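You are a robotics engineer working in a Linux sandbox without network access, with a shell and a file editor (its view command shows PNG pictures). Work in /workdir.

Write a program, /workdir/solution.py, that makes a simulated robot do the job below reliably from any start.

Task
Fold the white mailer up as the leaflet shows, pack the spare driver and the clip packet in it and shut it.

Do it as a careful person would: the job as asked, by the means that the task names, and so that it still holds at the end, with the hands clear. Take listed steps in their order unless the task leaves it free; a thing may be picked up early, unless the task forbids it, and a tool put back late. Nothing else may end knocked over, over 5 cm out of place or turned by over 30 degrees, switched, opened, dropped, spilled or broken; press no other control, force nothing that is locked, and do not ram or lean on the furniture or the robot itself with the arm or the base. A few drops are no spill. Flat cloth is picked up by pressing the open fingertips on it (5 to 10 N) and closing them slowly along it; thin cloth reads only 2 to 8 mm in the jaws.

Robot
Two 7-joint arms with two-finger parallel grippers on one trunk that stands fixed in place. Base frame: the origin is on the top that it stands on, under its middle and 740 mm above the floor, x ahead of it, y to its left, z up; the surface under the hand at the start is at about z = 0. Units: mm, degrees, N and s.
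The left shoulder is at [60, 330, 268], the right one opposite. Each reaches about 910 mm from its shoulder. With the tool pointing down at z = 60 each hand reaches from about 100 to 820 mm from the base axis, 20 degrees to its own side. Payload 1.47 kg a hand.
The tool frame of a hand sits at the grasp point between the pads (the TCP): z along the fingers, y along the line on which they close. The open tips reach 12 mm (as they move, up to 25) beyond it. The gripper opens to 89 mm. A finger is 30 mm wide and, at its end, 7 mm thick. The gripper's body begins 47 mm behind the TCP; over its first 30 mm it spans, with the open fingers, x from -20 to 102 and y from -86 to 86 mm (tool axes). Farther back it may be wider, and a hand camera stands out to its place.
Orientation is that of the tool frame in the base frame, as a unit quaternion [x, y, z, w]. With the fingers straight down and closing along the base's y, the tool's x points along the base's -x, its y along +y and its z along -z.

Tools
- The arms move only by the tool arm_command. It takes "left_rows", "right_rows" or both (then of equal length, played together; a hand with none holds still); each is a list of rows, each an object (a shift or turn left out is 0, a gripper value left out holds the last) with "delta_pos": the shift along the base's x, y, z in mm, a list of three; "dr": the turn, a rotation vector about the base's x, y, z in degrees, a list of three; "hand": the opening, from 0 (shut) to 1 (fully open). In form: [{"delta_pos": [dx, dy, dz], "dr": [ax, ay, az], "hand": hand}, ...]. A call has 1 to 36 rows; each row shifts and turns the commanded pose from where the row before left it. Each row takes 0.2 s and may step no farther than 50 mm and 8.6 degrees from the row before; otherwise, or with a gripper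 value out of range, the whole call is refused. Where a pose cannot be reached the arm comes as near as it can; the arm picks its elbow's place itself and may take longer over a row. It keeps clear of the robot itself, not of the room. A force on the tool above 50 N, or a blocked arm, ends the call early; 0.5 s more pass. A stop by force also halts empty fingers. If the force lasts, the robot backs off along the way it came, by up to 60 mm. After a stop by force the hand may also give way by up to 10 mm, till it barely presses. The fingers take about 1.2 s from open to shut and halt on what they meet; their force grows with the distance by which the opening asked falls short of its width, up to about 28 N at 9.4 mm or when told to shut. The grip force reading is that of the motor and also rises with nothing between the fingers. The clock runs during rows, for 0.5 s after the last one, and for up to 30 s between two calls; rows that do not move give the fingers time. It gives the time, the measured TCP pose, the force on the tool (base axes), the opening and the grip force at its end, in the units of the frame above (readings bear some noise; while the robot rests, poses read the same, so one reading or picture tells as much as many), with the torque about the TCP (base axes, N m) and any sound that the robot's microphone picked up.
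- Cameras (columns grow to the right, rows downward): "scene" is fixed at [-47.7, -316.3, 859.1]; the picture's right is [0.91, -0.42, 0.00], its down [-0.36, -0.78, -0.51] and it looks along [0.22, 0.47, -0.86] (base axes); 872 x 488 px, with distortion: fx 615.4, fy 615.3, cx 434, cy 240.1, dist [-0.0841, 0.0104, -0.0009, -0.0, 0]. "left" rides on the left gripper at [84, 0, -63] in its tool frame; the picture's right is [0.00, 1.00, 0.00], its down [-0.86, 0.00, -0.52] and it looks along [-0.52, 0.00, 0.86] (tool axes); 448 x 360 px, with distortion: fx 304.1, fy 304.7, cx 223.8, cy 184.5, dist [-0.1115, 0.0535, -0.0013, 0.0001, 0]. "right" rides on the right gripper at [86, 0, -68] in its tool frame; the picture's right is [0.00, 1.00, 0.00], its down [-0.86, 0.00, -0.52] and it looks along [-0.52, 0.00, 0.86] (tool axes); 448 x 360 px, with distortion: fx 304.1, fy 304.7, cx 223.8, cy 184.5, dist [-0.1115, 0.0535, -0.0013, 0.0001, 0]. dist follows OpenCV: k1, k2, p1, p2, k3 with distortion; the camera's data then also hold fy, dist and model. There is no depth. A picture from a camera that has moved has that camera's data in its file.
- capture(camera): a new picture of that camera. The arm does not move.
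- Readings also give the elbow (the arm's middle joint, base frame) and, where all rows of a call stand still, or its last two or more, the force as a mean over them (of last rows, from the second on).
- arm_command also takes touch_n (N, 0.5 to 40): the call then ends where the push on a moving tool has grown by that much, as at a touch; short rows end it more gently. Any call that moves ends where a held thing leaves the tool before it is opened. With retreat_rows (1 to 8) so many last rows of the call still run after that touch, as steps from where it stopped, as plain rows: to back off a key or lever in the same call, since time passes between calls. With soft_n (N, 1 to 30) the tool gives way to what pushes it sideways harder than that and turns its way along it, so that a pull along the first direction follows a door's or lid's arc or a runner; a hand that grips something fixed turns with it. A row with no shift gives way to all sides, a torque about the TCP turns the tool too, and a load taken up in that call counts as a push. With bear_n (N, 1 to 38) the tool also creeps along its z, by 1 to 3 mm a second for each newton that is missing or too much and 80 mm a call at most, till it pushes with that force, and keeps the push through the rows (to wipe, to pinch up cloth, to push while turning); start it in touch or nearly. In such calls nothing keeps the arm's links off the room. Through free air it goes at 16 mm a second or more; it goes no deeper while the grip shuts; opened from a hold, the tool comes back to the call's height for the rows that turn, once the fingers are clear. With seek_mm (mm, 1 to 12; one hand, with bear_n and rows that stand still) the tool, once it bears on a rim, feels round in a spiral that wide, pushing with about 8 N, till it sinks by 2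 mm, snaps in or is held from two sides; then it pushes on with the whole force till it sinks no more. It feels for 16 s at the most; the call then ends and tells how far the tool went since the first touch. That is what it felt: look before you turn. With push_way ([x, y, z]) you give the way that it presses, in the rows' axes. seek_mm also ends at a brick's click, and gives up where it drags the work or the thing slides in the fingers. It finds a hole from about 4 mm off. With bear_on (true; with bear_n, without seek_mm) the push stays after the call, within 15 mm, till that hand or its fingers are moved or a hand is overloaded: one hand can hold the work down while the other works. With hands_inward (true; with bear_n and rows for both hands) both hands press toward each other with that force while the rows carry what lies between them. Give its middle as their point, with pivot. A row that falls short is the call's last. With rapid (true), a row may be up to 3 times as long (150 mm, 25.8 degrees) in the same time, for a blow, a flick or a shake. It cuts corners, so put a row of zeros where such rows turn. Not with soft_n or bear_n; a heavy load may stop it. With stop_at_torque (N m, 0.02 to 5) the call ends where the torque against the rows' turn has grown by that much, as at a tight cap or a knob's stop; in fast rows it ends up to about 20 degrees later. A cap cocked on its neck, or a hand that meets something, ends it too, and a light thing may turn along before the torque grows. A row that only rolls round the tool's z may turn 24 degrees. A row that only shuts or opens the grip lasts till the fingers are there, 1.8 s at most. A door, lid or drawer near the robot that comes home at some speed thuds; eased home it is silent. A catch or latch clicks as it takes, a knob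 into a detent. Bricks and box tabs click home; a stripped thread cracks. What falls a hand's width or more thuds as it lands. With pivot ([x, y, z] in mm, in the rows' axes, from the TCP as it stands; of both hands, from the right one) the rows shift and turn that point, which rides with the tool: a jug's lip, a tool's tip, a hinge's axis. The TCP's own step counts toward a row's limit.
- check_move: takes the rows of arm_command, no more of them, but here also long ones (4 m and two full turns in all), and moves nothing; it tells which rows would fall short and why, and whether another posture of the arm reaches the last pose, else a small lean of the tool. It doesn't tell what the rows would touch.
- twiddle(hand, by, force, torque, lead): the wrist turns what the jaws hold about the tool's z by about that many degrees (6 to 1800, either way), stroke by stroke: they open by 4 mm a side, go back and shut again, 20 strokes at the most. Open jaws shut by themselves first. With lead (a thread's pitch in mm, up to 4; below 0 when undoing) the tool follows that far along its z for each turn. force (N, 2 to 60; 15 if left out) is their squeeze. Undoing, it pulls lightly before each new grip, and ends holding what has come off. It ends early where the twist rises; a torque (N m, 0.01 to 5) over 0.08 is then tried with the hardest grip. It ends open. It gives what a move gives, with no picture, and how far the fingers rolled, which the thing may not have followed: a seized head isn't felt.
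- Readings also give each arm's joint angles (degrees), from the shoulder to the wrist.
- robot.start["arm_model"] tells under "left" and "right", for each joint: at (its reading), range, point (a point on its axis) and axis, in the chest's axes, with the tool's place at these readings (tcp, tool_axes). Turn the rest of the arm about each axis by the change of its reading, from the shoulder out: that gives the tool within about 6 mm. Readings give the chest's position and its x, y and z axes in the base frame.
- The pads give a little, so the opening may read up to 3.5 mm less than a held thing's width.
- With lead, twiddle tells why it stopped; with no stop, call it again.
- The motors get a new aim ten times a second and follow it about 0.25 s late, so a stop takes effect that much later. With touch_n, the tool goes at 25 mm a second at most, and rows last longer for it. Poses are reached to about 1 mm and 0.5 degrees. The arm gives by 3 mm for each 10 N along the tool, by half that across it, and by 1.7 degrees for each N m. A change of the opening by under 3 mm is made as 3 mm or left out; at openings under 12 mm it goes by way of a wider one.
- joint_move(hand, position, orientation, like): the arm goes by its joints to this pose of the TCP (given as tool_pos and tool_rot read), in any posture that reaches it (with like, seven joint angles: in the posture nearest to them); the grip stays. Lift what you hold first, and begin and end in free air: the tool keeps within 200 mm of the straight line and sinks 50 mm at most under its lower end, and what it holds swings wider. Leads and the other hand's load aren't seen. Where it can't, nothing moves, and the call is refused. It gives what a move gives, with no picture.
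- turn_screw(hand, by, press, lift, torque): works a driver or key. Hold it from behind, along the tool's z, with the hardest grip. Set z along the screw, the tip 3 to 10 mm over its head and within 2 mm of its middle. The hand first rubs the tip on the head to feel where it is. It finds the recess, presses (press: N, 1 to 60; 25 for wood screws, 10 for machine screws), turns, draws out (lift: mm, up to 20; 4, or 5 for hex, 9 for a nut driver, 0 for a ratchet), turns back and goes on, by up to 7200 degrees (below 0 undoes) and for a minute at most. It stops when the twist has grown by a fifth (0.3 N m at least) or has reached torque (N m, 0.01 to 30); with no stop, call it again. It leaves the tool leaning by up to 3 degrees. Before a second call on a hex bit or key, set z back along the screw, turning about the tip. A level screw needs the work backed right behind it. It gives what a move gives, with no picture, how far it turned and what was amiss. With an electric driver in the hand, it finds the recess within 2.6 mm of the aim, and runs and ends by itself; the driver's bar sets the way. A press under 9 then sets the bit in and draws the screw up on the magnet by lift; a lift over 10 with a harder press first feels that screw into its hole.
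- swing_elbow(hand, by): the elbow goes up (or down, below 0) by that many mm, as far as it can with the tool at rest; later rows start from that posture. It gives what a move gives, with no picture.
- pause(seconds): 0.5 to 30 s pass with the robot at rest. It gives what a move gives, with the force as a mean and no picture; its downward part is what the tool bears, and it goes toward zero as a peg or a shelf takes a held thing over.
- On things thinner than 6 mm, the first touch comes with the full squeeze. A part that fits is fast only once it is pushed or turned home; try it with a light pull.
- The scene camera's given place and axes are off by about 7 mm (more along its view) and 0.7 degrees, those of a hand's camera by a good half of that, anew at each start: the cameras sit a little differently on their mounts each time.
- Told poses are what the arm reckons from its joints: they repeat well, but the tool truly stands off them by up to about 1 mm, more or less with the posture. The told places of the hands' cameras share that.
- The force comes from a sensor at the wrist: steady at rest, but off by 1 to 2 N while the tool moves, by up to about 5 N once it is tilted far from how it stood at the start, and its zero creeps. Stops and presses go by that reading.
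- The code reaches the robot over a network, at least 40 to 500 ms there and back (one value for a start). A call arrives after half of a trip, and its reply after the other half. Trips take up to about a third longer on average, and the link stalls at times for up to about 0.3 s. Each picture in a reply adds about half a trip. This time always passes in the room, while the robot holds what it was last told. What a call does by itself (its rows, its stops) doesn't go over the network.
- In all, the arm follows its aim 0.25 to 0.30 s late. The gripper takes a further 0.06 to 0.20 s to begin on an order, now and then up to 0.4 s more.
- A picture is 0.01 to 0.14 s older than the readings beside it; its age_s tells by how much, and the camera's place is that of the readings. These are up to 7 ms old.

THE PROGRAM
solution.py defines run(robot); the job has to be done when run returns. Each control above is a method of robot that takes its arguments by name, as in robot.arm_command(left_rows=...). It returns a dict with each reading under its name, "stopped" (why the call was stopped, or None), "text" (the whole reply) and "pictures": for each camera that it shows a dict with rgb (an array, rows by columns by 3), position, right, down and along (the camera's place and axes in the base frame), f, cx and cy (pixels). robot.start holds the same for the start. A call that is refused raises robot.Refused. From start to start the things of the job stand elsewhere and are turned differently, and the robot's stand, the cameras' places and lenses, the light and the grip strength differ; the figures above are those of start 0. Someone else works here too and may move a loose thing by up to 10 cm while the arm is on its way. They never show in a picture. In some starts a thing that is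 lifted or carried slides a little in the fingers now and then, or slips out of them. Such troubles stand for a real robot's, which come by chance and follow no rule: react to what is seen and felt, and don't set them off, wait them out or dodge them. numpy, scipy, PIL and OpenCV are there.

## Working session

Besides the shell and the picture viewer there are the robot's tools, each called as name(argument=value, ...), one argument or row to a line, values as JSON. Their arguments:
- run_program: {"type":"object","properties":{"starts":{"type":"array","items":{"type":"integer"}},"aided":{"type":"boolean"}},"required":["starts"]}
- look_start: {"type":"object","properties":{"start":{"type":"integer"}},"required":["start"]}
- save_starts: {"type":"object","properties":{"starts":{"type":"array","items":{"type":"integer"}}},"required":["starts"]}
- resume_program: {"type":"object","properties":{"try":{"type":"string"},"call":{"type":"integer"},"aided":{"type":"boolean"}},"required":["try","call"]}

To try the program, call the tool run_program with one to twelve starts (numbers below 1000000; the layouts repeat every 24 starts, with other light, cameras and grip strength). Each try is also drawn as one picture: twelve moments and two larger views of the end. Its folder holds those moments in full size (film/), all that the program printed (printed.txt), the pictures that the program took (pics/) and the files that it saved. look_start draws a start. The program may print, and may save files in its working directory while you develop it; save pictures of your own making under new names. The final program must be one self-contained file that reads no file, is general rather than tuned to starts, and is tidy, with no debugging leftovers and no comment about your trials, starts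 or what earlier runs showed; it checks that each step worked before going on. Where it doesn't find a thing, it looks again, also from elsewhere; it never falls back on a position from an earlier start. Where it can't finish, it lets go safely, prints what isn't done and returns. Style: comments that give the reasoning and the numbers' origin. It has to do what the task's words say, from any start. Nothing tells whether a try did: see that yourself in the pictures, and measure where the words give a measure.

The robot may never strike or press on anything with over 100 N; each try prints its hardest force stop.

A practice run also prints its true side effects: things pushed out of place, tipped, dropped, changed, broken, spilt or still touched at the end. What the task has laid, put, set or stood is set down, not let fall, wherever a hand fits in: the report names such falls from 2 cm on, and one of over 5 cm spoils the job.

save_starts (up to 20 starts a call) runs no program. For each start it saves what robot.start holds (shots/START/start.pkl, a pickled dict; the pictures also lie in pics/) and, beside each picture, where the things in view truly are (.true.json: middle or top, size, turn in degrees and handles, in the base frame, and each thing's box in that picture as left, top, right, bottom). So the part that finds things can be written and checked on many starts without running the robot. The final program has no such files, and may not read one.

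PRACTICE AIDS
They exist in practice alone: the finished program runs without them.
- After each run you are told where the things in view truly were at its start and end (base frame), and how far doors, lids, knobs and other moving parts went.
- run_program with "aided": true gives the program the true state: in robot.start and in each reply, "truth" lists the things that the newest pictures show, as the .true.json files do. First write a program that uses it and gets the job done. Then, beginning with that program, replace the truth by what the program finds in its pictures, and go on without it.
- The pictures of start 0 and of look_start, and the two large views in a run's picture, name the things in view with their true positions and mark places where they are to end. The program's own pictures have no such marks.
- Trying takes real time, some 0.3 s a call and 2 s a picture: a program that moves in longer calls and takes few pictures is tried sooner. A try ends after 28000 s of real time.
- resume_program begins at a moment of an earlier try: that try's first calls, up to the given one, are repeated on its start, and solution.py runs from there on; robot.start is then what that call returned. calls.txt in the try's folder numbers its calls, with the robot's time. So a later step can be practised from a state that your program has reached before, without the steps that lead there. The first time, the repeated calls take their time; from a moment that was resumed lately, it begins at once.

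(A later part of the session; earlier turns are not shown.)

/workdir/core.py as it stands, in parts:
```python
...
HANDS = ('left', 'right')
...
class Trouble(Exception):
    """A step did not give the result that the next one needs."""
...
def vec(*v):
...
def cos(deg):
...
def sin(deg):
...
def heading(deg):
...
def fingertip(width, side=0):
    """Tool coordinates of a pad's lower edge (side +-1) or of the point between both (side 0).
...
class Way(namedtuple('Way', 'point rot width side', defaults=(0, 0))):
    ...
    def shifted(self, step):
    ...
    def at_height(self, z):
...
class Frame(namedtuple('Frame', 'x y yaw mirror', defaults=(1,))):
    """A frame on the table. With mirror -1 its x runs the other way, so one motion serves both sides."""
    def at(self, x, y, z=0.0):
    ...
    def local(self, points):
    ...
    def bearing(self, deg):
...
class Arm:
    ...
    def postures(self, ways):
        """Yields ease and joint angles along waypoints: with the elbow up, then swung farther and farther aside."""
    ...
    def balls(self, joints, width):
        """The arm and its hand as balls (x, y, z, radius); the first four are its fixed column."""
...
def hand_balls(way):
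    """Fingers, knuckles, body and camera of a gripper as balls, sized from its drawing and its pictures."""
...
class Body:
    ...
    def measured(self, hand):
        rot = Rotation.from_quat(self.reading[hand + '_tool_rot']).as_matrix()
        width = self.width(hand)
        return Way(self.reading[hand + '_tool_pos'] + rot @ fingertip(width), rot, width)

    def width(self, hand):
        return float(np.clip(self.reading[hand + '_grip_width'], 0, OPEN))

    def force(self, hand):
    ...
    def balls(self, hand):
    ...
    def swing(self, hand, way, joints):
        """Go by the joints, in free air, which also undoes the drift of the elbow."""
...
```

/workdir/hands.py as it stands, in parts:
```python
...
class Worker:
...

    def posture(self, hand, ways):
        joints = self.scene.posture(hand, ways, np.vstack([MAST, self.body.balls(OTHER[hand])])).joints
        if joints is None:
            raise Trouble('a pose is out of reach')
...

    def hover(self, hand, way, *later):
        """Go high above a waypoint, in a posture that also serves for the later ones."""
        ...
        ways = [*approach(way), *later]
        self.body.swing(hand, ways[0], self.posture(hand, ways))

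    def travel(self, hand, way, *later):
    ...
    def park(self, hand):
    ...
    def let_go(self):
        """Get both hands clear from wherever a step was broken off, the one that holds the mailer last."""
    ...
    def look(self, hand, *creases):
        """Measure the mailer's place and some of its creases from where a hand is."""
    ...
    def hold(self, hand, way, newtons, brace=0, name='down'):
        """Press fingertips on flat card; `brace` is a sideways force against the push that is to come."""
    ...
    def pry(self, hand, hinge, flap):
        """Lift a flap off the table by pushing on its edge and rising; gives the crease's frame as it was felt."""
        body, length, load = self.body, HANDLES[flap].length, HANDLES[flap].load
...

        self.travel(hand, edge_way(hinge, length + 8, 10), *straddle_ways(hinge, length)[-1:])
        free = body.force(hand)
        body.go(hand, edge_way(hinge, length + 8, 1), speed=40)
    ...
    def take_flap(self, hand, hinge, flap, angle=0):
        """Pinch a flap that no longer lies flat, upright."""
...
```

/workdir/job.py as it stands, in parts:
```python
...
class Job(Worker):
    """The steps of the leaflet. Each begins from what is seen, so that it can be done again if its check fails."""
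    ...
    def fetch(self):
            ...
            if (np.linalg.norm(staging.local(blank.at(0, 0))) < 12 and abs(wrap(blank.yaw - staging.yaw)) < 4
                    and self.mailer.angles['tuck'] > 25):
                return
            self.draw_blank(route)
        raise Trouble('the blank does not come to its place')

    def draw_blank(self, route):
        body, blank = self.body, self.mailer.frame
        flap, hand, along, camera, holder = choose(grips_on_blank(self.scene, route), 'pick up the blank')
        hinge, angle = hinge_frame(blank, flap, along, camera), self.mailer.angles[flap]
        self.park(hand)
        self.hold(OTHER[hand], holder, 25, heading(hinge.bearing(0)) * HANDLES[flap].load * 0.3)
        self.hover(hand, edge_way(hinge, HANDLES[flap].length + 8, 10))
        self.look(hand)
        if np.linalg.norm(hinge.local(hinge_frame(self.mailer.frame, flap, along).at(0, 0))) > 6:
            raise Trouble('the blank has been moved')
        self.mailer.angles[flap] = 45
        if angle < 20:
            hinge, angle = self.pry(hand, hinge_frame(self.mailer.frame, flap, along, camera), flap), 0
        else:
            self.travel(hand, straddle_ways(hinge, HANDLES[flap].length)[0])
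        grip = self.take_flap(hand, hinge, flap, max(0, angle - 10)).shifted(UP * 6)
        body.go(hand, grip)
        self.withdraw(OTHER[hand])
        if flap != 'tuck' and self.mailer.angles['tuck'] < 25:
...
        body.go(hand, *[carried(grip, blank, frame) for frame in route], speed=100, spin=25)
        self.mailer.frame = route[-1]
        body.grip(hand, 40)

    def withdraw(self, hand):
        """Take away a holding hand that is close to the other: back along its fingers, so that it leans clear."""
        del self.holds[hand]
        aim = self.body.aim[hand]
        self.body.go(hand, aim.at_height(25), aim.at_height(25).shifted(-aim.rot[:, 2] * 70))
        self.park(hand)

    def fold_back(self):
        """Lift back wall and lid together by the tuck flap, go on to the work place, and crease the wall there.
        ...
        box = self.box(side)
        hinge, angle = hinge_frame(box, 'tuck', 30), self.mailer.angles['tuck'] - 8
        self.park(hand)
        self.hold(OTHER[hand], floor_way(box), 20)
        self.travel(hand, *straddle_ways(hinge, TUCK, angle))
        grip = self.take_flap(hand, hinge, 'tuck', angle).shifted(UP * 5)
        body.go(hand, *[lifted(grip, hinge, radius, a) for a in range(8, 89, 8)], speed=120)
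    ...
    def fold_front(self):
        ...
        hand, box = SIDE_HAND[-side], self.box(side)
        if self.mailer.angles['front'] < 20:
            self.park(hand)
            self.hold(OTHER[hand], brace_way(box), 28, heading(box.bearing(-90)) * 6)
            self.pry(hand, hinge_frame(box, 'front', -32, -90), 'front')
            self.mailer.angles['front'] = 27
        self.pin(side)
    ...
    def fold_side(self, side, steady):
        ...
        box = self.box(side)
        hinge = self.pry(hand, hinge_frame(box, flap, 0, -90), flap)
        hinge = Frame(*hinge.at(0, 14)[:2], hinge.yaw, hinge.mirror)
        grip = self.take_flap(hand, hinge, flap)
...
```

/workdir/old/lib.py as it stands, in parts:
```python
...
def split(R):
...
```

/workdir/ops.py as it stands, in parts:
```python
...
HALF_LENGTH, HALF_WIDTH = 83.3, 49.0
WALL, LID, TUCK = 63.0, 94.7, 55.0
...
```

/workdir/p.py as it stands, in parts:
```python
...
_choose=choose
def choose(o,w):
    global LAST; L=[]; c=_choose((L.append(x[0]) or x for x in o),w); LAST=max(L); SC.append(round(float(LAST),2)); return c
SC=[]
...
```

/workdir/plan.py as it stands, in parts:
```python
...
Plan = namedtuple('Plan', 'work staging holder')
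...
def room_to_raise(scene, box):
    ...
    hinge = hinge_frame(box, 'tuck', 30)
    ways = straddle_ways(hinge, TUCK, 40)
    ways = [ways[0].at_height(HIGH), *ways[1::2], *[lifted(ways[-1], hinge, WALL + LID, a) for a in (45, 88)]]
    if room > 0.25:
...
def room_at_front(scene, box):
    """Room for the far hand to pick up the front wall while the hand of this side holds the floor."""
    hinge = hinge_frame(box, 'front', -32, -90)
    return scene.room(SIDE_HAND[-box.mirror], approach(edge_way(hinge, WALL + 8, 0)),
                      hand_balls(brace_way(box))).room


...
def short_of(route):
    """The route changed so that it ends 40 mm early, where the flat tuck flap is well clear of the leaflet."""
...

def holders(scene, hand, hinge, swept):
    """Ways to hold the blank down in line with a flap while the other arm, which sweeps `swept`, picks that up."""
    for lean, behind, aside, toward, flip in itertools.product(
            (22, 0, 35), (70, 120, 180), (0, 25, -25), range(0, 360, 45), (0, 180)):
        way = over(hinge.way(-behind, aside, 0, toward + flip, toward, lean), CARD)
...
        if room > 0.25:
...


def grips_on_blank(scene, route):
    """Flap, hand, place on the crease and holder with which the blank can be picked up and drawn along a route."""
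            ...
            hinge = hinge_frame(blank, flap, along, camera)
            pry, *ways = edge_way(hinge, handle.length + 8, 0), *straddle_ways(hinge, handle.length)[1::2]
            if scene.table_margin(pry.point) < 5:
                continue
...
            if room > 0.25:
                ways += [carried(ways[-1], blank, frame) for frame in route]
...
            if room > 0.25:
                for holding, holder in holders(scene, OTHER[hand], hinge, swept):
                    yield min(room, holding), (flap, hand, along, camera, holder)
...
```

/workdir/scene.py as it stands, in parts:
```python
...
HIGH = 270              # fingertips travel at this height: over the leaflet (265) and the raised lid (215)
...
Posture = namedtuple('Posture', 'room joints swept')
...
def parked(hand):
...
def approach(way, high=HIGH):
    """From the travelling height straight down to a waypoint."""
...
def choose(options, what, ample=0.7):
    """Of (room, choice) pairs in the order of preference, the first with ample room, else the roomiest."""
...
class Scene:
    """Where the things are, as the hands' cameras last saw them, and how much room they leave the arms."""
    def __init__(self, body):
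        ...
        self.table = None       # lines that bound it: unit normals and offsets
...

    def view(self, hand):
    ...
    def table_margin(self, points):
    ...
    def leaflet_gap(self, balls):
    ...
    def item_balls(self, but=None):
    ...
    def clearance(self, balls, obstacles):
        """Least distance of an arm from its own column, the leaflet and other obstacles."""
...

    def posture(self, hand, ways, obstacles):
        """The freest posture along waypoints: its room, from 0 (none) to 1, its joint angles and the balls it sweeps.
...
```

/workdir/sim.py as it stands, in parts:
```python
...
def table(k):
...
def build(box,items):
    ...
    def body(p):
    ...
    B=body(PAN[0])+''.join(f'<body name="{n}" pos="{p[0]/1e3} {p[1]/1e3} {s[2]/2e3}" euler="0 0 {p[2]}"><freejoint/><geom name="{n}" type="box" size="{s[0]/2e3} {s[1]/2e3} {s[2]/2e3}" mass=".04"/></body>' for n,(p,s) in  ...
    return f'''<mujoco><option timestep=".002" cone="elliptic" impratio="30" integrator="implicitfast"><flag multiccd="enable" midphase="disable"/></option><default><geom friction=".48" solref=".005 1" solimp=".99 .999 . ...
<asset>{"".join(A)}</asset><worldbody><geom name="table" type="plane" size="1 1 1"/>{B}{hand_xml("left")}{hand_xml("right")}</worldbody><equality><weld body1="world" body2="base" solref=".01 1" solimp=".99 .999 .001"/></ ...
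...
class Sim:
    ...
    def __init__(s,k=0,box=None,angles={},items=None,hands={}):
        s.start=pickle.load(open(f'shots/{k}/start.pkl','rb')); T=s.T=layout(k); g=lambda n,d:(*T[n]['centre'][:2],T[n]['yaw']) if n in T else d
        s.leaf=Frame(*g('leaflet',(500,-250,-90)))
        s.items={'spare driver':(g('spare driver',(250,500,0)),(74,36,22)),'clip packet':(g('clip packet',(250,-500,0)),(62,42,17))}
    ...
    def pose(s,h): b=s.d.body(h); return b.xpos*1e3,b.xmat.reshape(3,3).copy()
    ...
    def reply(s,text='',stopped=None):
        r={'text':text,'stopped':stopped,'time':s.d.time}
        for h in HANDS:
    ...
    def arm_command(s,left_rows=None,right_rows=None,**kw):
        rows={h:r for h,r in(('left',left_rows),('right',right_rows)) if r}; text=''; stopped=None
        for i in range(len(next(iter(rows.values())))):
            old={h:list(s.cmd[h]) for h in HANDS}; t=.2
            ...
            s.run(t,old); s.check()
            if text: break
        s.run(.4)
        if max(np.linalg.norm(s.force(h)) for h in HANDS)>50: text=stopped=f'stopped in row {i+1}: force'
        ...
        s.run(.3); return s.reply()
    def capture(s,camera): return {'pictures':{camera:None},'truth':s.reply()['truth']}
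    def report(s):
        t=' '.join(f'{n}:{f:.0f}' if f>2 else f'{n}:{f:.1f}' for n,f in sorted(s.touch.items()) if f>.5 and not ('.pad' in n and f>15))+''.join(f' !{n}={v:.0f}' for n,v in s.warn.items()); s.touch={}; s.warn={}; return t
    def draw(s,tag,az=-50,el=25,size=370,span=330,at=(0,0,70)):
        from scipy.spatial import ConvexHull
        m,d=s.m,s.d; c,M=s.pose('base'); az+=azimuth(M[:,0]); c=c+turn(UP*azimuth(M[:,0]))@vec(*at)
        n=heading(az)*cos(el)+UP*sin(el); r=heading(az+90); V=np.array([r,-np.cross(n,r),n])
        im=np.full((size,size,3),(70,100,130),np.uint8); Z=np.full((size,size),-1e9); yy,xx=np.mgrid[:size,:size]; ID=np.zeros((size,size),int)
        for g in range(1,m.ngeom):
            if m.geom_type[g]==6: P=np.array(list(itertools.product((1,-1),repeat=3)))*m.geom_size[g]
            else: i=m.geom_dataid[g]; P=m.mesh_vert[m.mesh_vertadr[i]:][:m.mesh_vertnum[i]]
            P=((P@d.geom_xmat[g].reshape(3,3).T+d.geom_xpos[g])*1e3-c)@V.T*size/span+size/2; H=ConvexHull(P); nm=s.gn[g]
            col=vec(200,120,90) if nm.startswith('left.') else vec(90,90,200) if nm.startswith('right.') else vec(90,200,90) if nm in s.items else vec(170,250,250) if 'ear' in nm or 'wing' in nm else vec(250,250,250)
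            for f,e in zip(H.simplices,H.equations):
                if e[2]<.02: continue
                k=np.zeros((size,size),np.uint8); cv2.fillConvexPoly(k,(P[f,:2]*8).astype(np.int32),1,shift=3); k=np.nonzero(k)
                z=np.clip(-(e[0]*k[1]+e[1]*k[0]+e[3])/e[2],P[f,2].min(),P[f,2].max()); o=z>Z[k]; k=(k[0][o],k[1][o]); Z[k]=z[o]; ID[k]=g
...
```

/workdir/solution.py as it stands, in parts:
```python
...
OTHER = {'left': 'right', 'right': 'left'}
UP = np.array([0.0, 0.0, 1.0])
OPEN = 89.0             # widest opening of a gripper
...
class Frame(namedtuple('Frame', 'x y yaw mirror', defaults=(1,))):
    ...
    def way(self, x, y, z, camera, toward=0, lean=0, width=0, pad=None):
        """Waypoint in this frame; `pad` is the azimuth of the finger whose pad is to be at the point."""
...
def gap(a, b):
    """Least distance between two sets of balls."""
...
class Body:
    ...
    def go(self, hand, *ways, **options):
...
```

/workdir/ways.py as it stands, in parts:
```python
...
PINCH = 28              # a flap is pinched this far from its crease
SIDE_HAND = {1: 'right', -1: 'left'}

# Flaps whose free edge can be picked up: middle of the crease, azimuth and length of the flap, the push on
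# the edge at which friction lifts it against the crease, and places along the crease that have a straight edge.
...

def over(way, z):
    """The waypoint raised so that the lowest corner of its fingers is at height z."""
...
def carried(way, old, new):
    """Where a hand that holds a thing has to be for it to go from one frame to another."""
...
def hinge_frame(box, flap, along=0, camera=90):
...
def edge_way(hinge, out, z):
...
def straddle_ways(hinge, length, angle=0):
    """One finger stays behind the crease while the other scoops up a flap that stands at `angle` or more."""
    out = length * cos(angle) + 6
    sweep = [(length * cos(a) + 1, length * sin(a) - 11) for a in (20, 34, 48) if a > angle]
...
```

```bash
cd /workdir && cat > dbg.py <<'E'


# ---- development helpers
import pickle as _pickle, sys as _sys, time as _time, traceback as _tb
_T0 = _time.time()
TRUTH, SHOWN, LOG, LOOKS = {}, {}, [], []
np.set_printoptions(precision=1, suppress=True, linewidth=200)
NAMES = {'front': 'front wall', 'back': 'back wall', 'lid': 'lid', 'tuck': 'tuck flap'}
for _s, _h in SIDE_HAND.items():
    NAMES.update({(a, _s): f'{_h} {b}' for a, b in (('front ear',) * 2, ('back ear',) * 2, ('wing', 'lid wing'), ('outer', 'outer wall'), ('rim', 'wall top'), ('inner', 'inner wall'))})
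_ab = lambda n: ''.join(x[0] for x in n.split())


def true_frame(name='white mailer'):
    t = TRUTH[name]
    return Frame(t['centre'][0], t['centre'][1], t['yaw'])


def snapshot():
    return {n: t['now'] if 'now' in t else (*t['centre'], t['yaw'], t.get('tilt', 0)) for n, t in TRUTH.items() if n != 'inside'}


class Spy:
    def __init__(s, robot):
        s.robot = robot; s.start = robot.start; s.Refused = robot.Refused; s.sim = type(robot).__name__ == 'Sim'; s.calls = 0; s.note(robot.start)
    def note(s, r):
        s.fresh = set()
        for t in r.get('truth', []):
            n = t['name'].replace('white mailer ', ''); TRUTH[n] = t; s.fresh.add(n)
        return r
    def __getattr__(s, name):
        def call(**kw):
            r = s.note(getattr(s.robot, name)(**kw)); s.calls += 1
            extra = ' '.join(l[:200] for l in r.get('text', '').split('\n') if l and not l.startswith(('time', 'left_', 'right_', 'chest', 'left joints', 'right joints'))) if name != 'capture' else ''
            where = [f for f in _tb.extract_stack() if f.name not in ('call', 'play', 'move', 'go', 'run', '<module>', '<lambda>', 'wrapped', '_run_code', '_run_module_as_main', '<genexpr>', '_track')]
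            LOG.append(dict(n=s.calls, name=name, where='/'.join(f.name for f in where), extra=extra, truth=snapshot(), fresh=s.fresh, aim={h: tuple(JOB.body.aim[h].point) for h in HANDS},
                            r={k: v for k, v in r.items() if k.startswith(('time', 'left_', 'right_'))}))
            return r
        return call


def state():
    if 'white mailer' not in TRUTH: return f"#{JOB.body.robot.calls} {JOB.body.reading['time']:.0f}s"
    m = TRUTH['white mailer']
    return ' '.join([f"#{JOB.body.robot.calls} {JOB.body.reading['time']:.0f}s ({m['centre'][0]:.0f} {m['centre'][1]:.0f} {m['yaw']:.0f}{' t%d' % m['tilt'] if m['tilt'] else ''})",
                     *[f"{_ab(n)}={t['now']:.0f}" for n, t in sorted(TRUTH.items()) if abs(t.get('now', 0) - SHOWN.get(n, 0)) > 2.5 and not SHOWN.update({n: t['now']})]])


def save():
    _pickle.dump(dict(log=LOG, looks=LOOKS, marks=MARKS), open(LOGFILE, 'wb'))


MARKS = []
LOGFILE = 'log.pkl'
_view, _plain_track, _steps, _init, _run = Scene.view, Scene.track, Job.steps, Job.__init__, run


def _logged_view(self, hand):
    v = _view(self, hand); v.index = len(LOOKS)
    LOOKS.append(dict(n=self.body.robot.calls, hand=hand, pic={**v.picture, 'rgb': cv2.imencode('.png', np.asarray(v.picture['rgb'], np.uint8))[1]}, balls=v.robot_balls, error=v.camera.error.copy(), tint=v.camera.table_tint,
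                      truth=snapshot(), fresh=self.body.robot.fresh, where=LOG[-1]['where'], frame=self.mailer.frame and tuple(self.mailer.frame), angles=dict(self.mailer.angles)))
    return v


def _track(self, views, creases):
    ok = _plain_track(self, views, creases); m = self.mailer
    LOOKS[views[-1].index].update(creases=creases, ok=ok, got=(tuple(m.frame), dict(m.angles)), views=[v.index for v in views])
    if TRUE_TRACK and m.angles['back'] > 10:
        m.frame = true_frame(); m.angles.update({c: TRUTH[NAMES[c]]['now'] for c in creases if NAMES[c] in self.body.robot.fresh}); return True
    return ok


def memory(job):
    s = job.scene
    return dict(cams={h: (c.error.tolist(), float(c.table_tint)) for h, c in s.cameras.items()}, frame=tuple(map(float, s.mailer.frame)), angles={k: float(v) for k, v in s.mailer.angles.items()},
                leaflet=s.leaflet.frame and tuple(map(float, s.leaflet.frame)), table=s.table.tolist(), items=[(i.frame and tuple(map(float, i.frame)), i.size.tolist()) for i in s.items],
                plan=(tuple(map(float, job.plan.work)), tuple(map(float, job.plan.staging)), job.plan.holder), near=job.near, holds={h: v.name for h, v in job.holds.items()})


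def recall(job, m):
    s = job.scene
    for h, (e, t) in m['cams'].items(): s.cameras[h].error = np.array(e); s.cameras[h].table_tint = t
    s.mailer.frame = Frame(*m['frame'][:3]); s.mailer.angles = m['angles']; s.leaflet.frame = m['leaflet'] and Frame(*m['leaflet'][:3]); s.table = np.array(m['table'])
    for i, (f, z) in zip(s.items, m['items']): i.frame = f and Frame(*f[:3]); i.size = np.array(z)
    job.plan = Plan(Frame(*m['plan'][0][:3]), Frame(*m['plan'][1][:3]), m['plan'][2]); job.near = m['near']; job.let_go()


def _logged_steps(self):
    def wrap_step(index, name, step):
        def wrapped():
            try: step(); MARKS.append((index + 1, self.body.robot.calls, memory(self)))
            finally:
                print(index, state(), *([f'plan {np.array(self.plan.work[:3])} {np.array(self.plan.staging[:3])} {self.plan.holder} {self.near}'] if index == 0 and self.plan else [])); save()
                if self.body.robot.sim: print('      ', self.body.robot.robot.report()); self.body.robot.robot.draw(name)
        return name, wrapped
    return [wrap_step(i, *s) for i, s in enumerate(_steps(self))][FIRST:LAST]


def _spied_init(self, robot):
    global JOB
    JOB = self; _init(self, Spy(robot))
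    if MEMORY: recall(self, MEMORY)


def run(robot):
    try: _run(robot)
    finally:
        JOB.body.robot.capture(camera='scene'); print('end', state(), round(_time.time() - _T0)); save()


Scene.view, Scene.track, Job.steps, Job.__init__ = _logged_view, _track, _logged_steps, _spied_init
TRUE_TRACK, FIRST, LAST, MEMORY = False, 0, None, None
E
cat > mk.sh <<'E'
#!/bin/bash
# mk.sh final | mk.sh 'python line' ...
cat core.py vision.py scene.py ways.py plan.py hands.py job.py > solution.py
[ "$1" = final ] && exit
cat dbg.py >> solution.py; for l in "$@"; do echo "$l" >> solution.py; done
E
cat > t.py <<'E'
import sys,sim,traceback
for f in 'core vision scene ways plan hands job dbg'.split(): exec(compile(open(f+'.py').read(),f+'.py','exec'))
SETUP=dict(k=int(sys.argv[1])); LOGFILE=f'/tmp/log{sys.argv[1]}.pkl'
for l in sys.argv[2:]: exec(l)
S=sim.Sim(**SETUP)
try: run(S)
finally: S.save()
E
python3 - <<'E'
s=open('/workdir/sim.py').read()
s=s.replace("""    def capture(s,camera): return {'pictures':{camera:None},'truth':s.reply()['truth']}
""","""    def capture(s,camera):
        if camera=='scene': return {'pictures':{camera:None},'truth':s.reply()['truth']}
        p,R=s.pose(camera); eye=p+R@vec(85,0,-65); A=R@np.array([[0,1,0],[-.857,0,-.515],[-.515,0,.857]]).T; m,d=s.m,s.d
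        v,u=np.mgrid[:360,:448]; D=np.stack([(u-224)/304,(v-184)/304,1+0*u],-1).reshape(-1,3)@A.T; D/=np.linalg.norm(D,axis=1)[:,None]
        G=np.zeros(len(D),np.int32); L=np.zeros(len(D)); m.geom_group[s.fg['left']+s.fg['right']]=3; grp=np.array([1,1,1,0,0,0],np.uint8)
        try: mujoco.mj_multiRay(m,d,eye/1e3,D.ravel(),grp,1,-1,G,L,len(D),5)
        except TypeError: mujoco.mj_multiRay(m,d,eye/1e3,D.ravel(),grp,1,-1,G,L,None,len(D),5)
        P=eye+D*L[:,None]*1e3; x0,x1,y0,y1=s.tab; im=np.tile(vec(150,135,110),(len(D),1)); im[(G==0)&(P[:,0]>x0)&(P[:,0]<x1)&(P[:,1]>y0)&(P[:,1]<y1)]=110,89,70
        for g in set(G)-{0,-1}:
            k=G==g; n=s.gn[g]; b=m.geom_bodyid[g]; M=d.xmat[b].reshape(3,3); z=(P[k]-d.xpos[b]*1e3)@M[:,2]
            im[k]=(40,110,70) if n=='clip packet' else (215,212,205) if n=='spare driver' else np.where((abs(z-1.5)<1.45)[:,None],vec(80,65,50),vec(215,208,197)*(.8+.2*abs(M[2,2])))
        o=s.leaf.local(eye)+vec(0,96,0); E=s.leaf.local(eye+D)-s.leaf.local(eye); n=vec(0,-sin(54),cos(54)); t=-(o@n)/(E@n); Q=o+E*t[:,None]
        im[(t>0)&((t<L*1e3)|(L<0))&(abs(Q[:,0])<210)&(Q[:,2]>0)&(Q[:,2]<265)]=200,192,175
        rgb=np.clip(cv2.GaussianBlur(im.reshape(360,448,3),(0,0),.8)+np.random.randn(360,448,3)*1.5,0,255).astype(np.uint8)
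        return {'pictures':{camera:dict(rgb=rgb,position=eye,right=A[:,0],down=A[:,1],along=A[:,2],f=304.,cx=224.,cy=184.)},'truth':s.reply()['truth']}
""")
s=s.replace("        s.leaf=Frame(","        s.tab=table(k); s.heard=0\n        s.leaf=Frame(").replace("(500,-250,-90)","(-310,-200,90)")
s=s.replace("        r={'text':text,","        if len(s.latched)>s.heard: s.heard+=1; text+=' heard: click'\n        r={'text':text,")
s=s.replace("text=''; stopped=None\n","text=''; stopped=None; f0={h:s.force(h) for h in rows}\n").replace("            if text: break\n","            if max(np.linalg.norm(s.force(h)-f0[h]) for h in rows)>kw.get('touch_n',1e9): text=stopped=f'stopped in row {i+1}: touch'\n            if text: break\n")
s=s.replace("<mujoco><option","<mujoco><size memory=\"100M\"/><option")
open('/workdir/sim.py','w').write(s)
E
cd /workdir; time python3 t.py 0 TRUE_TRACK=True ATTEMPTS=1 2>&1 | cut -c1-330 | tail -40
```

```text
0 #24 15s (70 152 -85) plan [295   0 -90] [145. -50. -90.] -1 -1
       
1 #82 71s (67 151 -85)
       L.finger~t:4 L.finger~tf:17 R.finger~bw:37
Could not draw the blank out: the flap slid off the finger.
Not done: draw the blank out, fold up the back wall, fold up the front wall, fold in the first ears, fold in the other ears, roll the first side wall in, roll the other side wall in, pack the spare driver, pack the clip packet, fold in the first wing, fold in the other wing, fold the tuck flap, shut the lid
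end #91 81s (67 151 -85) 15
real	0m15.867s
user	0m21.938s
sys	0m1.142s
```

```bash
cd /workdir && cat > lg.py <<'E'
"""lg.py RUN[/START] from:to[:step] [hands] : compact listing of a try's log"""
import sys,glob,pickle,os
from core import *
def load(r):
    if r.startswith('m'): return pickle.load(open(f'/tmp/log{r[1:]}.pkl','rb'))
    a=r.split('/'); return pickle.load(open(glob.glob(f"runs/{a[0]}_start{a[1] if a[1:] else '*'}/log.pkl")[0],'rb'))
ab=lambda n:''.join(x[0] for x in n.split())
def listing(D,sl,hands='lr'):
    last={}; w0=None; f=lambda v:' '.join('%.0f'%x for x in v).replace('-0','0')
    for e in D['log'][sl]:
        T=e['truth']; m=T['white mailer']; F=Frame(m[0],m[1],m[3]); r=e['r']; o=[e['n']]; w='/'.join(e['where'].split('/')[-2:])
        if w!=w0: o.append(w); w0=w
        for h in HANDS:
            p=np.array(r[h+'_tool_pos'])+Rotation.from_quat(r[h+'_tool_rot']).as_matrix()@fingertip(max(0,r[h+'_grip_width']))
            if h[0] in hands and p[2]<240: o.append(f"{h[0].upper()}({f(F.local(p))})f({f(F.local(r[h+'_contact_force']+F.at(0,0)))})w{r[h+'_grip_width']:.0f}")
        for n,v in T.items():
            if np.abs(np.array(v)-last.get(n,0)).max()>1.5: last[n]=np.array(v); o.append(f"{ab(n)}={f(np.ravel(v))}")
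        print(*o,e['extra'][:120])
if __name__=='__main__':
    a=[int(x) if x else None for x in sys.argv[2].split(':')]
    if a[0] and a[0]>0: a[0]-=1
    listing(load(sys.argv[1]),slice(*a),*sys.argv[3:])
E
python3 lg.py m0 62:82
```

```text
62 hover/grip wm=70 152 0 -85 0 sd=300 419 11 180 0 cp=320 -300 8 -180 0 l=486 128 133 -81 0 
63 hover/swing 
64 hold/travel R(0 87 17)f(0 0 0)w-0 
65 draw_blank/hold R(0 87 9)f(0 0 6)w-0 
66 hold/push R(0 87 9)f(0 0 19)w-0 
67 hold/press R(0 87 9)f(0 -3 24)w-0 
68 hover/grip R(0 87 9)f(0 -3 24)w-0 
69 hover/swing R(0 87 9)f(0 -3 24)w-0 Traceback (most recent call last):
  File "/workdir/lg.py", line 22, in <module>
    listing(load(sys.argv[1]),slice(*a),*sys.argv[3:])
    ~~~~~~~^^^^^^^^^^^^^^^^^^^^^^^^^^^^^^^^^^^^^^^^^^^
  File "/workdir/lg.py", line 14, in listing
    p=np.array(r[h+'_tool_pos'])+Rotation.from_quat(r[h+'_tool_rot']).as_matrix()@fingertip(max(0,r[h+'_grip_width']))
               ~^^^^^^^^^^^^^^^
KeyError: 'left_tool_pos'
```

```bash
cd /workdir && sed -i "s/        if w!=w0: o.append(w); w0=w/        if 'left_tool_pos' not in r: print(e['n'],'picture'); continue\n        if w!=w0: o.append(w); w0=w/" lg.py; python3 lg.py m0 70:82 l
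```

```text
70 picture
71 hover/swing wm=70 152 0 -85 0 sd=300 419 11 180 0 cp=320 -300 8 -180 0 l=486 128 133 -81 0 
72 pry/travel L(0 276 10)f(0 0 0)w-0 
73 draw_blank/pry L(0 276 1)f(0 0 0)w0 
74 pry/push L(0 276 0)f(0 0 0)w-0 
75 L(0 276 0)f(0 0 3)w-0 
76 draw_blank/pry L(0 268 0)f(0 3 0)w-0 
77 pry/push L(0 268 0)f(0 5 0)w-1 
78 L(0 267 0)f(0 7 0)w-1 
79 pry/press L(0 267 0)f(0 11 1)w-2 
80 L(0 266 0)f(0 13 1)w-2 
81 draw_blank/pry L(-1 239 43)f(0 0 0)w0 wm=67 151 0 -85 0 
82 L(-1 277 60)f(0 0 0)w0 
```

```bash
cd /workdir && python3 - <<'E'
s=open('ways.py').read()
a=s.index('# Flaps whose free edge'); b=s.index('def over(')
s=s[:a]+'''# Flaps whose free edge can be picked up: middle of the crease; azimuth and length of the flap; the push on the
# edge at which friction lifts it against the crease; places along the crease that have a straight edge; and how
# far behind the crease the blank may be held down without another crease giving way first.
Handle = namedtuple('Handle', 'x y out length load offsets behind')
HANDLES = {'tuck': Handle(0, HALF_WIDTH + WALL + LID, 90, TUCK, 14, (0, 30, -30), (76,)),
           ('inner', 1): Handle(151, 0, 0, 65, 6, (0,), (90, 140, 190)),
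           ('inner', -1): Handle(-151, 0, 180, 65, 6, (0,), (90, 140, 190)),
           'front': Handle(0, -HALF_WIDTH, -90, WALL, 14, (32, -32, 60, -60), (70,))}


'''+s[b:]
open('ways.py','w').write(s)
s=open('plan.py').read()
s=s.replace("def holders(scene, hand, hinge, swept):","def holders(scene, hand, hinge, handle, swept):").replace("(22, 0, 35), (70, 120, 180), (0, 25, -25), range(0, 360, 45), (0, 180)","(0, 20, -20, 40, -40), (22, 0, 32), handle.behind, range(0, 360, 30), (0, 180)").replace("for lean, behind, aside, toward","for aside, lean, behind, toward").replace("OTHER[hand], hinge, swept)","OTHER[hand], hinge, handle, swept)")
open('plan.py','w').write(s)
E
cp x.py pl.py; export OMP_NUM_THREADS=1 OPENBLAS_NUM_THREADS=1; python3 pl.py 0 1 2 3 4 5 6 7 8 9 10 11 > /tmp/a & python3 pl.py 12 13 15 16 19 20 21 22 23 14 18 >/tmp/b; wait; cat /tmp/a /tmp/b | sed -E 's/ (stay|[lr][0-9]+\/[^ ]*)//g'
```

```text
Traceback (most recent call last):
  File "/workdir/pl.py", line 5, in <module>
    P=plan_places(S); o+=[fr(P.work),fr(P.staging),P.holder]; route=plan_route(S,P.staging); both=route+[Frame(*(np.array(P.staging[:3])*.5+np.array(P.work[:3])*.5))]
  File "plan.py", line 53, in plan_places
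    work = choose(((room_to_fold(scene, place), place) for place in places), 'fold the mailer', 0.45)
TypeError: choose() takes 2 positional arguments but 3 were given
Traceback (most recent call last):
  File "/workdir/pl.py", line 5, in <module>
    P=plan_places(S); o+=[fr(P.work),fr(P.staging),P.holder]; route=plan_route(S,P.staging); both=route+[Frame(*(np.array(P.staging[:3])*.5+np.array(P.work[:3])*.5))]
  File "plan.py", line 53, in plan_places
    work = choose(((room_to_fold(scene, place), place) for place in places), 'fold the mailer', 0.45)
TypeError: choose() takes 2 positional arguments but 3 were given
```

```bash
cd /workdir && export OMP_NUM_THREADS=1 OPENBLAS_NUM_THREADS=1; (python3 t.py 7 TRUE_TRACK=True ATTEMPTS=1 2>&1 | cut -c1-200 | tail -40 > /tmp/a) & time python3 t.py 0 TRUE_TRACK=True ATTEMPTS=1 2>&1 | cut -c1-200 | tail -40; wait; cat /tmp/a
```

```text
0 #24 15s (70 152 -85) plan [295   0 -90] [145. -50. -90.] -1 -1
       
1 #182 194s (146 -67 -89) liw=50 lwt=8 tf=54
       L.finger~b:24 L.finger~t:4 L.finger~tf:18 L.wrist~R.finger:37 R.finger~l:26 R.finger~liwt:11 R.finger~t:4 !arms=-73 !right pole=10
Could not draw the blank out: the blank does not come to its place.
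Not done: draw the blank out, fold up the back wall, fold up the front wall, fold in the first ears, fold in the other ears, roll the first side wall in, roll the other side wall in, pack the spare dr
end #188 199s (146 -67 -89) liw=47 35
0 #23 14s (99 -165 -111) plan [305   0 -90] [155.   0. -90.] -1 1
       
1 #181 194s (140 -2 -90) liw=45 lwt=7 tf=55
       L.body~R.camera:60 L.finger~R.wrist:4 L.finger~fw:24 L.finger~t:4 L.finger~tf:17 L.knuckle~R.camera:102 L.knuckle~R.wrist:37 L.link~R.camera:140 L.slant~R.camera:290 L.wrist~R.finger:74 L.wrist
Could not draw the blank out: the blank does not come to its place.
Not done: draw the blank out, fold up the back wall, fold up the front wall, fold in the first ears, fold in the other ears, roll the first side wall in, roll the other side wall in, pack the spare dr
end #187 200s (140 -2 -90) 37
real	0m35.899s
user	0m34.539s
sys	0m1.132s
```

```bash
cd /workdir && python3 lg.py m0 84:182 | grep -E "wm=|tf=|liw=" | cut -c1-170; python3 - <<'E'
from lg import *
D=load('m0')
for l in D['looks']:
    if 'got' in l: print(l['n'],l['ok'],np.round(l['got'][0],1),l['truth']['white mailer'],{k:round(v) for k,v in l['got'][1].items() if v})
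E
```

```text
84 draw_blank/take_flap L(0 207 29)f(0 2 1)w20 R(0 132 8)f(0 -4 24)w-0 tf=81 wm=69 152 0 -85 0 sd=300 419 11 -180 0 cp=320 -300 8 -180 0 l=486 128 133 -81 0 
85 pinch/grip L(0 207 29)f(0 3 0)w3 R(0 132 8)f(0 -4 24)w-0 tf=90 
86 fetch/draw_blank L(0 206 34)f(0 2 -1)w3 R(0 132 9)f(0 -4 25)w-0 l=3 tf=87 
88 hover/rise L(0 207 35)f(0 0 0)w2 l=1 tf=88 
90 hover/swing L(0 207 36)f(0 0 3)w1 l=0 tf=90 
91 fetch/draw_blank L(1 207 37)f(0 0 8)w2 wm=143 -49 0 -90 0 
92 draw_blank/grip L(1 222 35)f(0 0 0)w40 tf=54 wm=128 -49 0 -90 0 
117 draw_blank/pry L(-62 20 11)f(1 0 24)w-0 R(-189 0 57)f(-4 0 6)w-1 lwt=13 liw=49 
118 L(-62 20 11)f(1 0 24)w-0 R(-229 0 70)f(0 0 0)w0 lwt=8 liw=24 
120 L(-62 20 11)f(1 0 24)w-0 R(-150 0 38)f(-1 0 1)w20 lwt=11 liw=74 
121 pinch/grip L(-62 20 11)f(1 0 24)w-0 R(-152 0 39)f(-8 0 1)w3 liw=79 
122 fetch/draw_blank L(-62 20 11)f(1 0 24)w-0 R(-152 0 45)f(-7 0 0)w3 low=6 liw=75 
123 draw_blank/withdraw L(-65 57 84)f(0 0 0)w0 R(-152 0 44)f(0 0 0)w3 low=4 wm=128 -53 1 -90 1 
127 fetch/draw_blank R(-153 0 44)f(0 0 0)w3 wm=145 -54 1 -90 1 
128 draw_blank/grip R(-168 2 45)f(0 0 0)w40 low=0 lwt=8 liw=49 wm=146 -69 0 -89 0 
129 hover/rise liw=46 
147 L(-61 0 11)f(1 0 24)w0 R(-151 1 38)f(-1 0 1)w20 lwt=10 liw=73 
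148 pinch/grip L(-61 0 11)f(1 0 24)w0 R(-152 1 39)f(-4 0 1)w3 liw=79 
149 fetch/draw_blank L(-61 0 11)f(1 0 24)w0 R(-152 1 44)f(-3 0 -1)w3 low=5 liw=75 
150 draw_blank/withdraw L(-45 32 84)f(0 0 0)w0 R(-153 1 44)f(0 0 0)w3 low=3 wm=146 -71 1 -89 1 
154 fetch/draw_blank R(-153 0 44)f(0 0 0)w3 wm=145 -52 1 -90 1 
155 draw_blank/grip R(-168 2 45)f(0 0 0)w40 low=0 lwt=8 liw=49 wm=146 -67 0 -89 0 
156 hover/rise liw=47 
174 L(-61 0 11)f(1 0 24)w-0 R(-151 1 38)f(-1 0 1)w20 lwt=10 liw=73 
175 pinch/grip L(-61 0 11)f(1 0 24)w-0 R(-153 1 39)f(-4 0 1)w3 liw=79 
176 fetch/draw_blank L(-61 0 11)f(1 0 24)w-0 R(-152 1 44)f(-3 0 -1)w3 low=5 liw=75 
177 draw_blank/withdraw L(-45 33 84)f(0 0 0)w0 R(-153 1 44)f(0 0 0)w3 low=3 wm=146 -69 1 -89 1 
181 fetch/draw_blank R(-153 0 44)f(0 0 0)w3 wm=145 -52 1 -90 1 
182 draw_blank/grip R(-168 2 45)f(0 0 0)w40 low=0 lwt=8 liw=50 wm=146 -67 0 -89 0 
60 True [ 70. 152. 275.   1.] (70.0, 152.0, -0.0, -85, 0) {}
70 True [ 70. 152. 275.   1.] (70.0, 152.0, 0.0, -85, 0) {}
97 True [127.8 -49.5 269.9   1. ] (128.0, -49.0, 0.0, -90, 0) {'tuck': 54}
107 True [127.6 -49.5 270.    1. ] (128.0, -49.0, -0.0, -90, 0) {'tuck': 54}
132 True [145.9 -69.3 270.7   1. ] (146.0, -69.0, 0.0, -89, 0) {'tuck': 54, ('inner', -1): 53}
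142 True [146.  -69.5 270.7   1. ] (146.0, -69.0, -0.0, -89, 0) {'tuck': 54, ('inner', -1): 53}
159 True [146.3 -67.  270.8   1. ] (146.0, -67.0, 0.0, -89, 0) {'tuck': 54, ('inner', -1): 54}
169 True [146.4 -67.1 270.7   1. ] (146.0, -67.0, -0.0, -89, 0) {'tuck': 54, ('inner', -1): 54}
```

```bash
cd /workdir && python3 - <<'E'
s=open('scene.py').read()
a=s.index('    def posture(')
s=s[:a]+'''    def posture(self, hand, ways, obstacles, start=None):
        """The freest posture along waypoints: its room, from 0 (none) to 1, its joint angles and the balls it sweeps.

        With `start`, the swing from those joint angles counts too. 12 mm are taken as ample clearance, since the
        things are placed to about 3 mm.
        """
        arm, best = self.body.arm[hand], Posture(-np.inf, None, None)
        for ease, path in arm.postures(ways):
            swept = [arm.balls(joints, way.width) for joints, way in zip(path, ways)]
            if start is not None:
                swept += [arm.balls(joints, ways[0].width) for joints in np.linspace(start, path[0], 8)[2:-1]]
            clear = min(self.clearance(balls, obstacles) for balls in swept) / 12
            best = max(best, Posture(ease * min(1, clear) if clear > 0 else clear + ease - 1, path[0], np.vstack(swept)),
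                       key=lambda posture: posture.room)
            if best.room > 0.85:
                break
        return best

    def room(self, hand, ways, *obstacles, start=None):
        """The same for a motion that is only planned; most are ruled out quickly by the gripper alone."""
        obstacles = np.vstack([MAST, self.idle[OTHER[hand]][:4], *obstacles])
        gripper = np.vstack([hand_balls(way) for way in ways])
        if min(gap(gripper, obstacles), gap(gripper, self.idle[hand][:4]), self.leaflet_gap(gripper)) < 2:
            return Posture(0, None, None)
        return self.posture(hand, ways, obstacles, start)
'''
s=s.replace("        self.idle = {h: body.arm[h].balls(next(body.arm[h].postures([parked(h)]))[1][0], OPEN) for h in HANDS}\n","        self.rest = {h: next(body.arm[h].postures([parked(h)]))[1][0] for h in HANDS}     # joint angles when parked\n        self.idle = {h: body.arm[h].balls(self.rest[h], OPEN) for h in HANDS}\n")
open('scene.py','w').write(s)
s=open('plan.py').read()
s=s.replace('''        room = scene.room(hand, [way], swept, *scene.item_balls()).room
        if room > 0.25:
            yield min(room, scene.room(hand, approach(way), scene.idle[OTHER[hand]]).room), way
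''','''        yield scene.room(hand, approach(way), swept, *scene.item_balls(), start=scene.rest[hand]).room, way
''')
s=s.replace('''            pry, *ways = edge_way(hinge, handle.length + 8, 0), *straddle_ways(hinge, handle.length)[1::2]
            if scene.table_margin(pry.point) < 5:
                continue
            room, _, swept = scene.room(hand, approach(pry) + ways, *scene.item_balls())
            if room > 0.25:
                ways += [carried(ways[-1], blank, frame) for frame in route]
                room = min(room, scene.room(hand, approach(pry) + ways, scene.idle[OTHER[hand]]).room)
''','''            ways = straddle_ways(hinge, handle.length, scene.mailer.angles[flap])[1:]
            if scene.mailer.angles[flap] < FLAT:
                ways[:-1] = edge_way(hinge, handle.length + 8, 0), ways[0]
                if scene.table_margin(ways[0].point) < 5:
                    continue
            ways[:1] = approach(ways[0])
            room, _, swept = scene.room(hand, ways, *scene.item_balls())
            if room > 0.25:
                ways += [carried(ways[-1], blank, frame) for frame in route]
                room = min(room, scene.room(hand, ways, scene.idle[OTHER[hand]]).room)
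''')
s=s.replace("ways = straddle_ways(hinge, TUCK, 40)\n    ways = [ways[0].at_height(HIGH), *ways[1::2],","ways = straddle_ways(hinge, TUCK, 50)\n    ways = [ways[0].at_height(HIGH), *ways[1:],")
open('plan.py','w').write(s)
s=open('ways.py').read()
s=s.replace('''a flap that stands at `angle` or more."""
''','''a flap that stands at about `angle`."""
    angle = max(0, angle - 10)
''').replace("SIDE_HAND = {","FLAT = 20               # a flap that stands lower than this many degrees has no room for a finger under it\nSIDE_HAND = {")
open('ways.py','w').write(s)
s=open('hands.py').read()
s=s.replace('''    def posture(self, hand, ways):
        joints = self.scene.posture(hand, ways, np.vstack([MAST, self.body.balls(OTHER[hand])])).joints
''','''    def posture(self, hand, ways, start=None):
        joints = self.scene.posture(hand, ways, np.vstack([MAST, self.body.balls(OTHER[hand])]), start).joints
''').replace("self.body.swing(hand, ways[0], self.posture(hand, ways))","self.body.swing(hand, ways[0], self.posture(hand, ways, self.body.joints(hand)))")
s=s.replace('''        self.travel(hand, edge_way(hinge, length + 8, 10), *straddle_ways(hinge, length)[-1:])
''','''        body.go(hand, edge_way(hinge, length + 8, 10), speed=200)
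''').replace('"""Lift a flap off the table by pushing on its edge and rising; gives the crease\'s frame as it was felt."""','"""From above its edge, lift a flap by pushing on that edge and rising; gives the crease\'s frame as felt."""')
open('hands.py','w').write(s)
s=open('job.py').read()
a=s.index('    def draw_blank'); b=s.index('    def fold_back')
s=s[:a]+'''    def draw_blank(self, route):
        """The fingers slide on flat card as easily as the card on the table, so it is drawn by a raised flap."""
        body = self.body
        flap, hand, along, camera, holder = choose(grips_on_blank(self.scene, route), 'pick up the blank')
        if flap != 'tuck' and self.mailer.angles['tuck'] < FLAT:
            route = short_of(route)
        handle, angle = HANDLES[flap], self.mailer.angles[flap]
        planned = hinge_frame(self.mailer.frame, flap, along, camera)
        self.park(OTHER[hand])
        self.hover(hand, edge_way(planned, handle.length * cos(angle) + 8, 10),
                   *[hinge_frame(f, flap, along, camera).way(0, 0, PINCH, 90) for f in (self.mailer.frame, *route)])
        self.hold(OTHER[hand], holder, 25, heading(planned.bearing(0)) * handle.load * 0.3)
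        self.look(hand)
        blank = self.mailer.frame
        hinge = hinge_frame(blank, flap, along, camera)
        if np.linalg.norm(planned.local(hinge.at(0, 0))) > 8:
            raise Trouble('the blank has been moved')
        if angle < FLAT:
            self.mailer.angles[flap] = FLAT
            hinge = self.pry(hand, hinge, flap)
        else:
            body.go(hand, straddle_ways(hinge, handle.length, angle)[0].at_height(HIGH))
        self.mailer.angles[flap] = 50
        grip = self.take_flap(hand, hinge, flap, angle).shifted(UP * 6)
        body.go(hand, grip)
        self.park(OTHER[hand])
        body.go(hand, *[carried(grip, blank, frame) for frame in route], speed=100, spin=25)
        self.mailer.frame = route[-1]
        # The jaws follow the flap as it springs back, or it would push the blank away.
        body.go(hand, carried(hinge.way(28, 0, grip.point[2], 90, width=26), blank, route[-1]), speed=25)

'''+s[b:]
s=s.replace("self.mailer.angles['tuck'] - 8\n        self.park(hand)\n        self.hold(OTHER[hand], floor_way(box), 20)\n        self.travel(hand, *straddle_ways(hinge, TUCK, angle))\n","self.mailer.angles['tuck']\n        ways = straddle_ways(hinge, TUCK, angle)\n        self.park(OTHER[hand])\n        self.hover(hand, *ways, lifted(ways[-1], hinge, radius, 88))\n        self.hold(OTHER[hand], floor_way(box), 20)\n")
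s=s.replace('''            self.pry(hand, hinge_frame(box, 'front', -32, -90), 'front')
''','''            hinge = hinge_frame(box, 'front', -32, -90)
            self.hover(hand, edge_way(hinge, WALL + 8, 10))
            self.pry(hand, hinge, 'front')
''').replace('''        hinge = self.pry(hand, hinge_frame(box, flap, 0, -90), flap)
''','''        hinge = hinge_frame(box, flap, 0, -90)
        self.hover(hand, edge_way(hinge, HANDLES[flap].length + 8, 10), *roll_ways(box))
        hinge = self.pry(hand, hinge, flap)
''').replace("self.mailer.angles['front'] < 20","self.mailer.angles['front'] < FLAT")
open('job.py','w').write(s)
s=open('p.py').read().replace("def choose(o,w):","def choose(o,w,a=.7):").replace("for x in o),w)","for x in o),w,a)"); open('p.py','w').write(s)
E
export OMP_NUM_THREADS=1 OPENBLAS_NUM_THREADS=1; python3 pl.py 0 1 2 3 4 5 6 7 8 9 10 11 > /tmp/a & python3 pl.py 12 13 15 16 19 20 21 22 23 14 18 >/tmp/b; wait; cat /tmp/a /tmp/b | sed -E 's/ (stay|[lr][0-9]+\/[^ ]*)//g; s/\[0.[0-9]+, 0.[0-9]+, /[/';  (python3 t.py 7 TRUE_TRACK=True ATTEMPTS=1 2>&1 | cut -c1-200 | tail -40 > /tmp/a) & python3 t.py 0 TRUE_TRACK=True ATTEMPTS=1 2>&1 | cut -c1-200 | tail -40; wait; cat /tmp/a
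```

```text
0 (295,0,-90) (145,-50,-90) -1 tuck l 0 90 [ 40. 131.] 22 [0.98, 0.95, 0.77] 4
1 (305,0,-90) (155,0,-90) -1 tuck r -30 -90 [-10. 131.] 32 [1.0, 0.83] 12
2 (305,0,-90) (155,0,-90) 1 tuck l 0 90 [ 40. 131.] 22 [0.94, 1.0] 2
3 (305,0,-90) (155,0,-90) 1 tuck r -30 -90 [-10. 131.] 22 [1.0, 1.0, 0.77] 13
4 (305,0,-90) (155,0,-90) 1 tuck r 0 90 [-20. 131.] 32 [0.92, 0.81] 3
5 (305,0,-90) (155,0,-90) 1 tuck l 0 90 [ 20. 131.] 22 [0.87, 0.72] 3
6 (305,0,-90) (155,0,-90) 1 tuck l -30 90 [ 70. 131.] 22 [1.0, 1.0] 3
7 (305,0,-90) (155,0,-90) -1 there is no room to blank [1.0] 3
8 (305,0,-90) (155,0,-90) -1 tuck l 0 -90 [ 20. 131.] 32 [1.0, 0.83] 2
9 (295,0,-90) (145,-50,-90) -1 tuck r -30 90 [-10. 131.] 32 [1.0, 0.81, 0.83] 11
10 (305,0,-90) (155,0,-90) 1 tuck r 0 90 [-40. 131.] 22 [0.72, 0.9, 0.74] 4
11 (305,0,-90) (155,0,-90) 1 tuck r 0 90 [-40. 131.] 22 [0.58, 0.9, 0.77] 7
12 (305,0,-90) (155,0,-90) 1 tuck r 30 -90 [-70. 131.] 32 [1.0, 0.48] 10
13 (305,0,-90) (155,0,-90) -1 tuck r -30 90 [-10. 131.] 22 [1.0, 0.86] 6
15 (305,0,-90) (155,-50,-90) -1 tuck l -30 90 [ 50. 131.] 32 [1.0, 0.74] 3
16 (305,0,-90) (155,0,-90) -1 tuck l 30 90 [-10. 131.] 32 [0.78] 1
19 (305,0,-90) (155,0,-90) 1 tuck l 0 90 [ 40. 131.] 22 [0.71, 0.91] 2
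20 (305,0,-90) (155,50,-90) 1 there is no room to blank [1.0] 4
21 (305,0,-90) (155,0,-90) 1 tuck l -30 -90 [ 70. 131.] 22 [0.97, 0.37] 5
22 (305,0,-90) (155,0,-90) -1 tuck l 0 90 [ 40. 131.] 22 [0.86, 0.81] 1
23 (305,0,-90) (155,0,-90) -1 tuck r 0 90 [-40. 131.] 22 [0.74, 0.77] 4
14 (295,-200,-50) (203,-277,-50) -1 there is no room to blank [0.37, 1.0, 0.95, 0.72] 28
18 (295,-200,-50) (203,-277,-50) -1 there is no room to blank [0.37, 1.0, 1.0, 0.77] 27
0 #24 15s (70 152 -85) plan [295   0 -90] [145. -50. -90.] -1 -1
       
1 #94 89s (136 -48 -90) tf=54
       L.finger~t:4 L.finger~tf:19 L.wrist~R.finger:20 L.wrist~R.knuckle:36 R.finger~l:27 !arms=-23
2 #126 141s (283 2 -90) bw=50 llw=15 l=33 tf=-6
       L.block~llw:10 L.finger~b:37 L.finger~liw:24 L.finger~lwt:14 L.pad~liw:5
Could not fold up the back wall: the back wall stands at only 50 degrees.
Not done: fold up the back wall, fold up the front wall, fold in the first ears, fold in the other ears, roll the first side wall in, roll the other side wall in, pack the spare driver, pack the clip 
end #131 146s (283 2 -90) 36
0 #23 14s (99 -165 -111) plan [305   0 -90] [155.   0. -90.] -1 1
       
1 #61 51s (99 -165 -111)
       L.body~R.camera:74 L.knuckle~R.camera:108 L.link~R.camera:137 L.slant~R.camera:286 !arms=-22
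Could not draw the blank out: there is no room to pick up the blank.
Not done: draw the blank out, fold up the back wall, fold up the front wall, fold in the first ears, fold in the other ears, roll the first side wall in, roll the other side wall in, pack the spare dr
end #63 52s (99 -165 -111) 15
```

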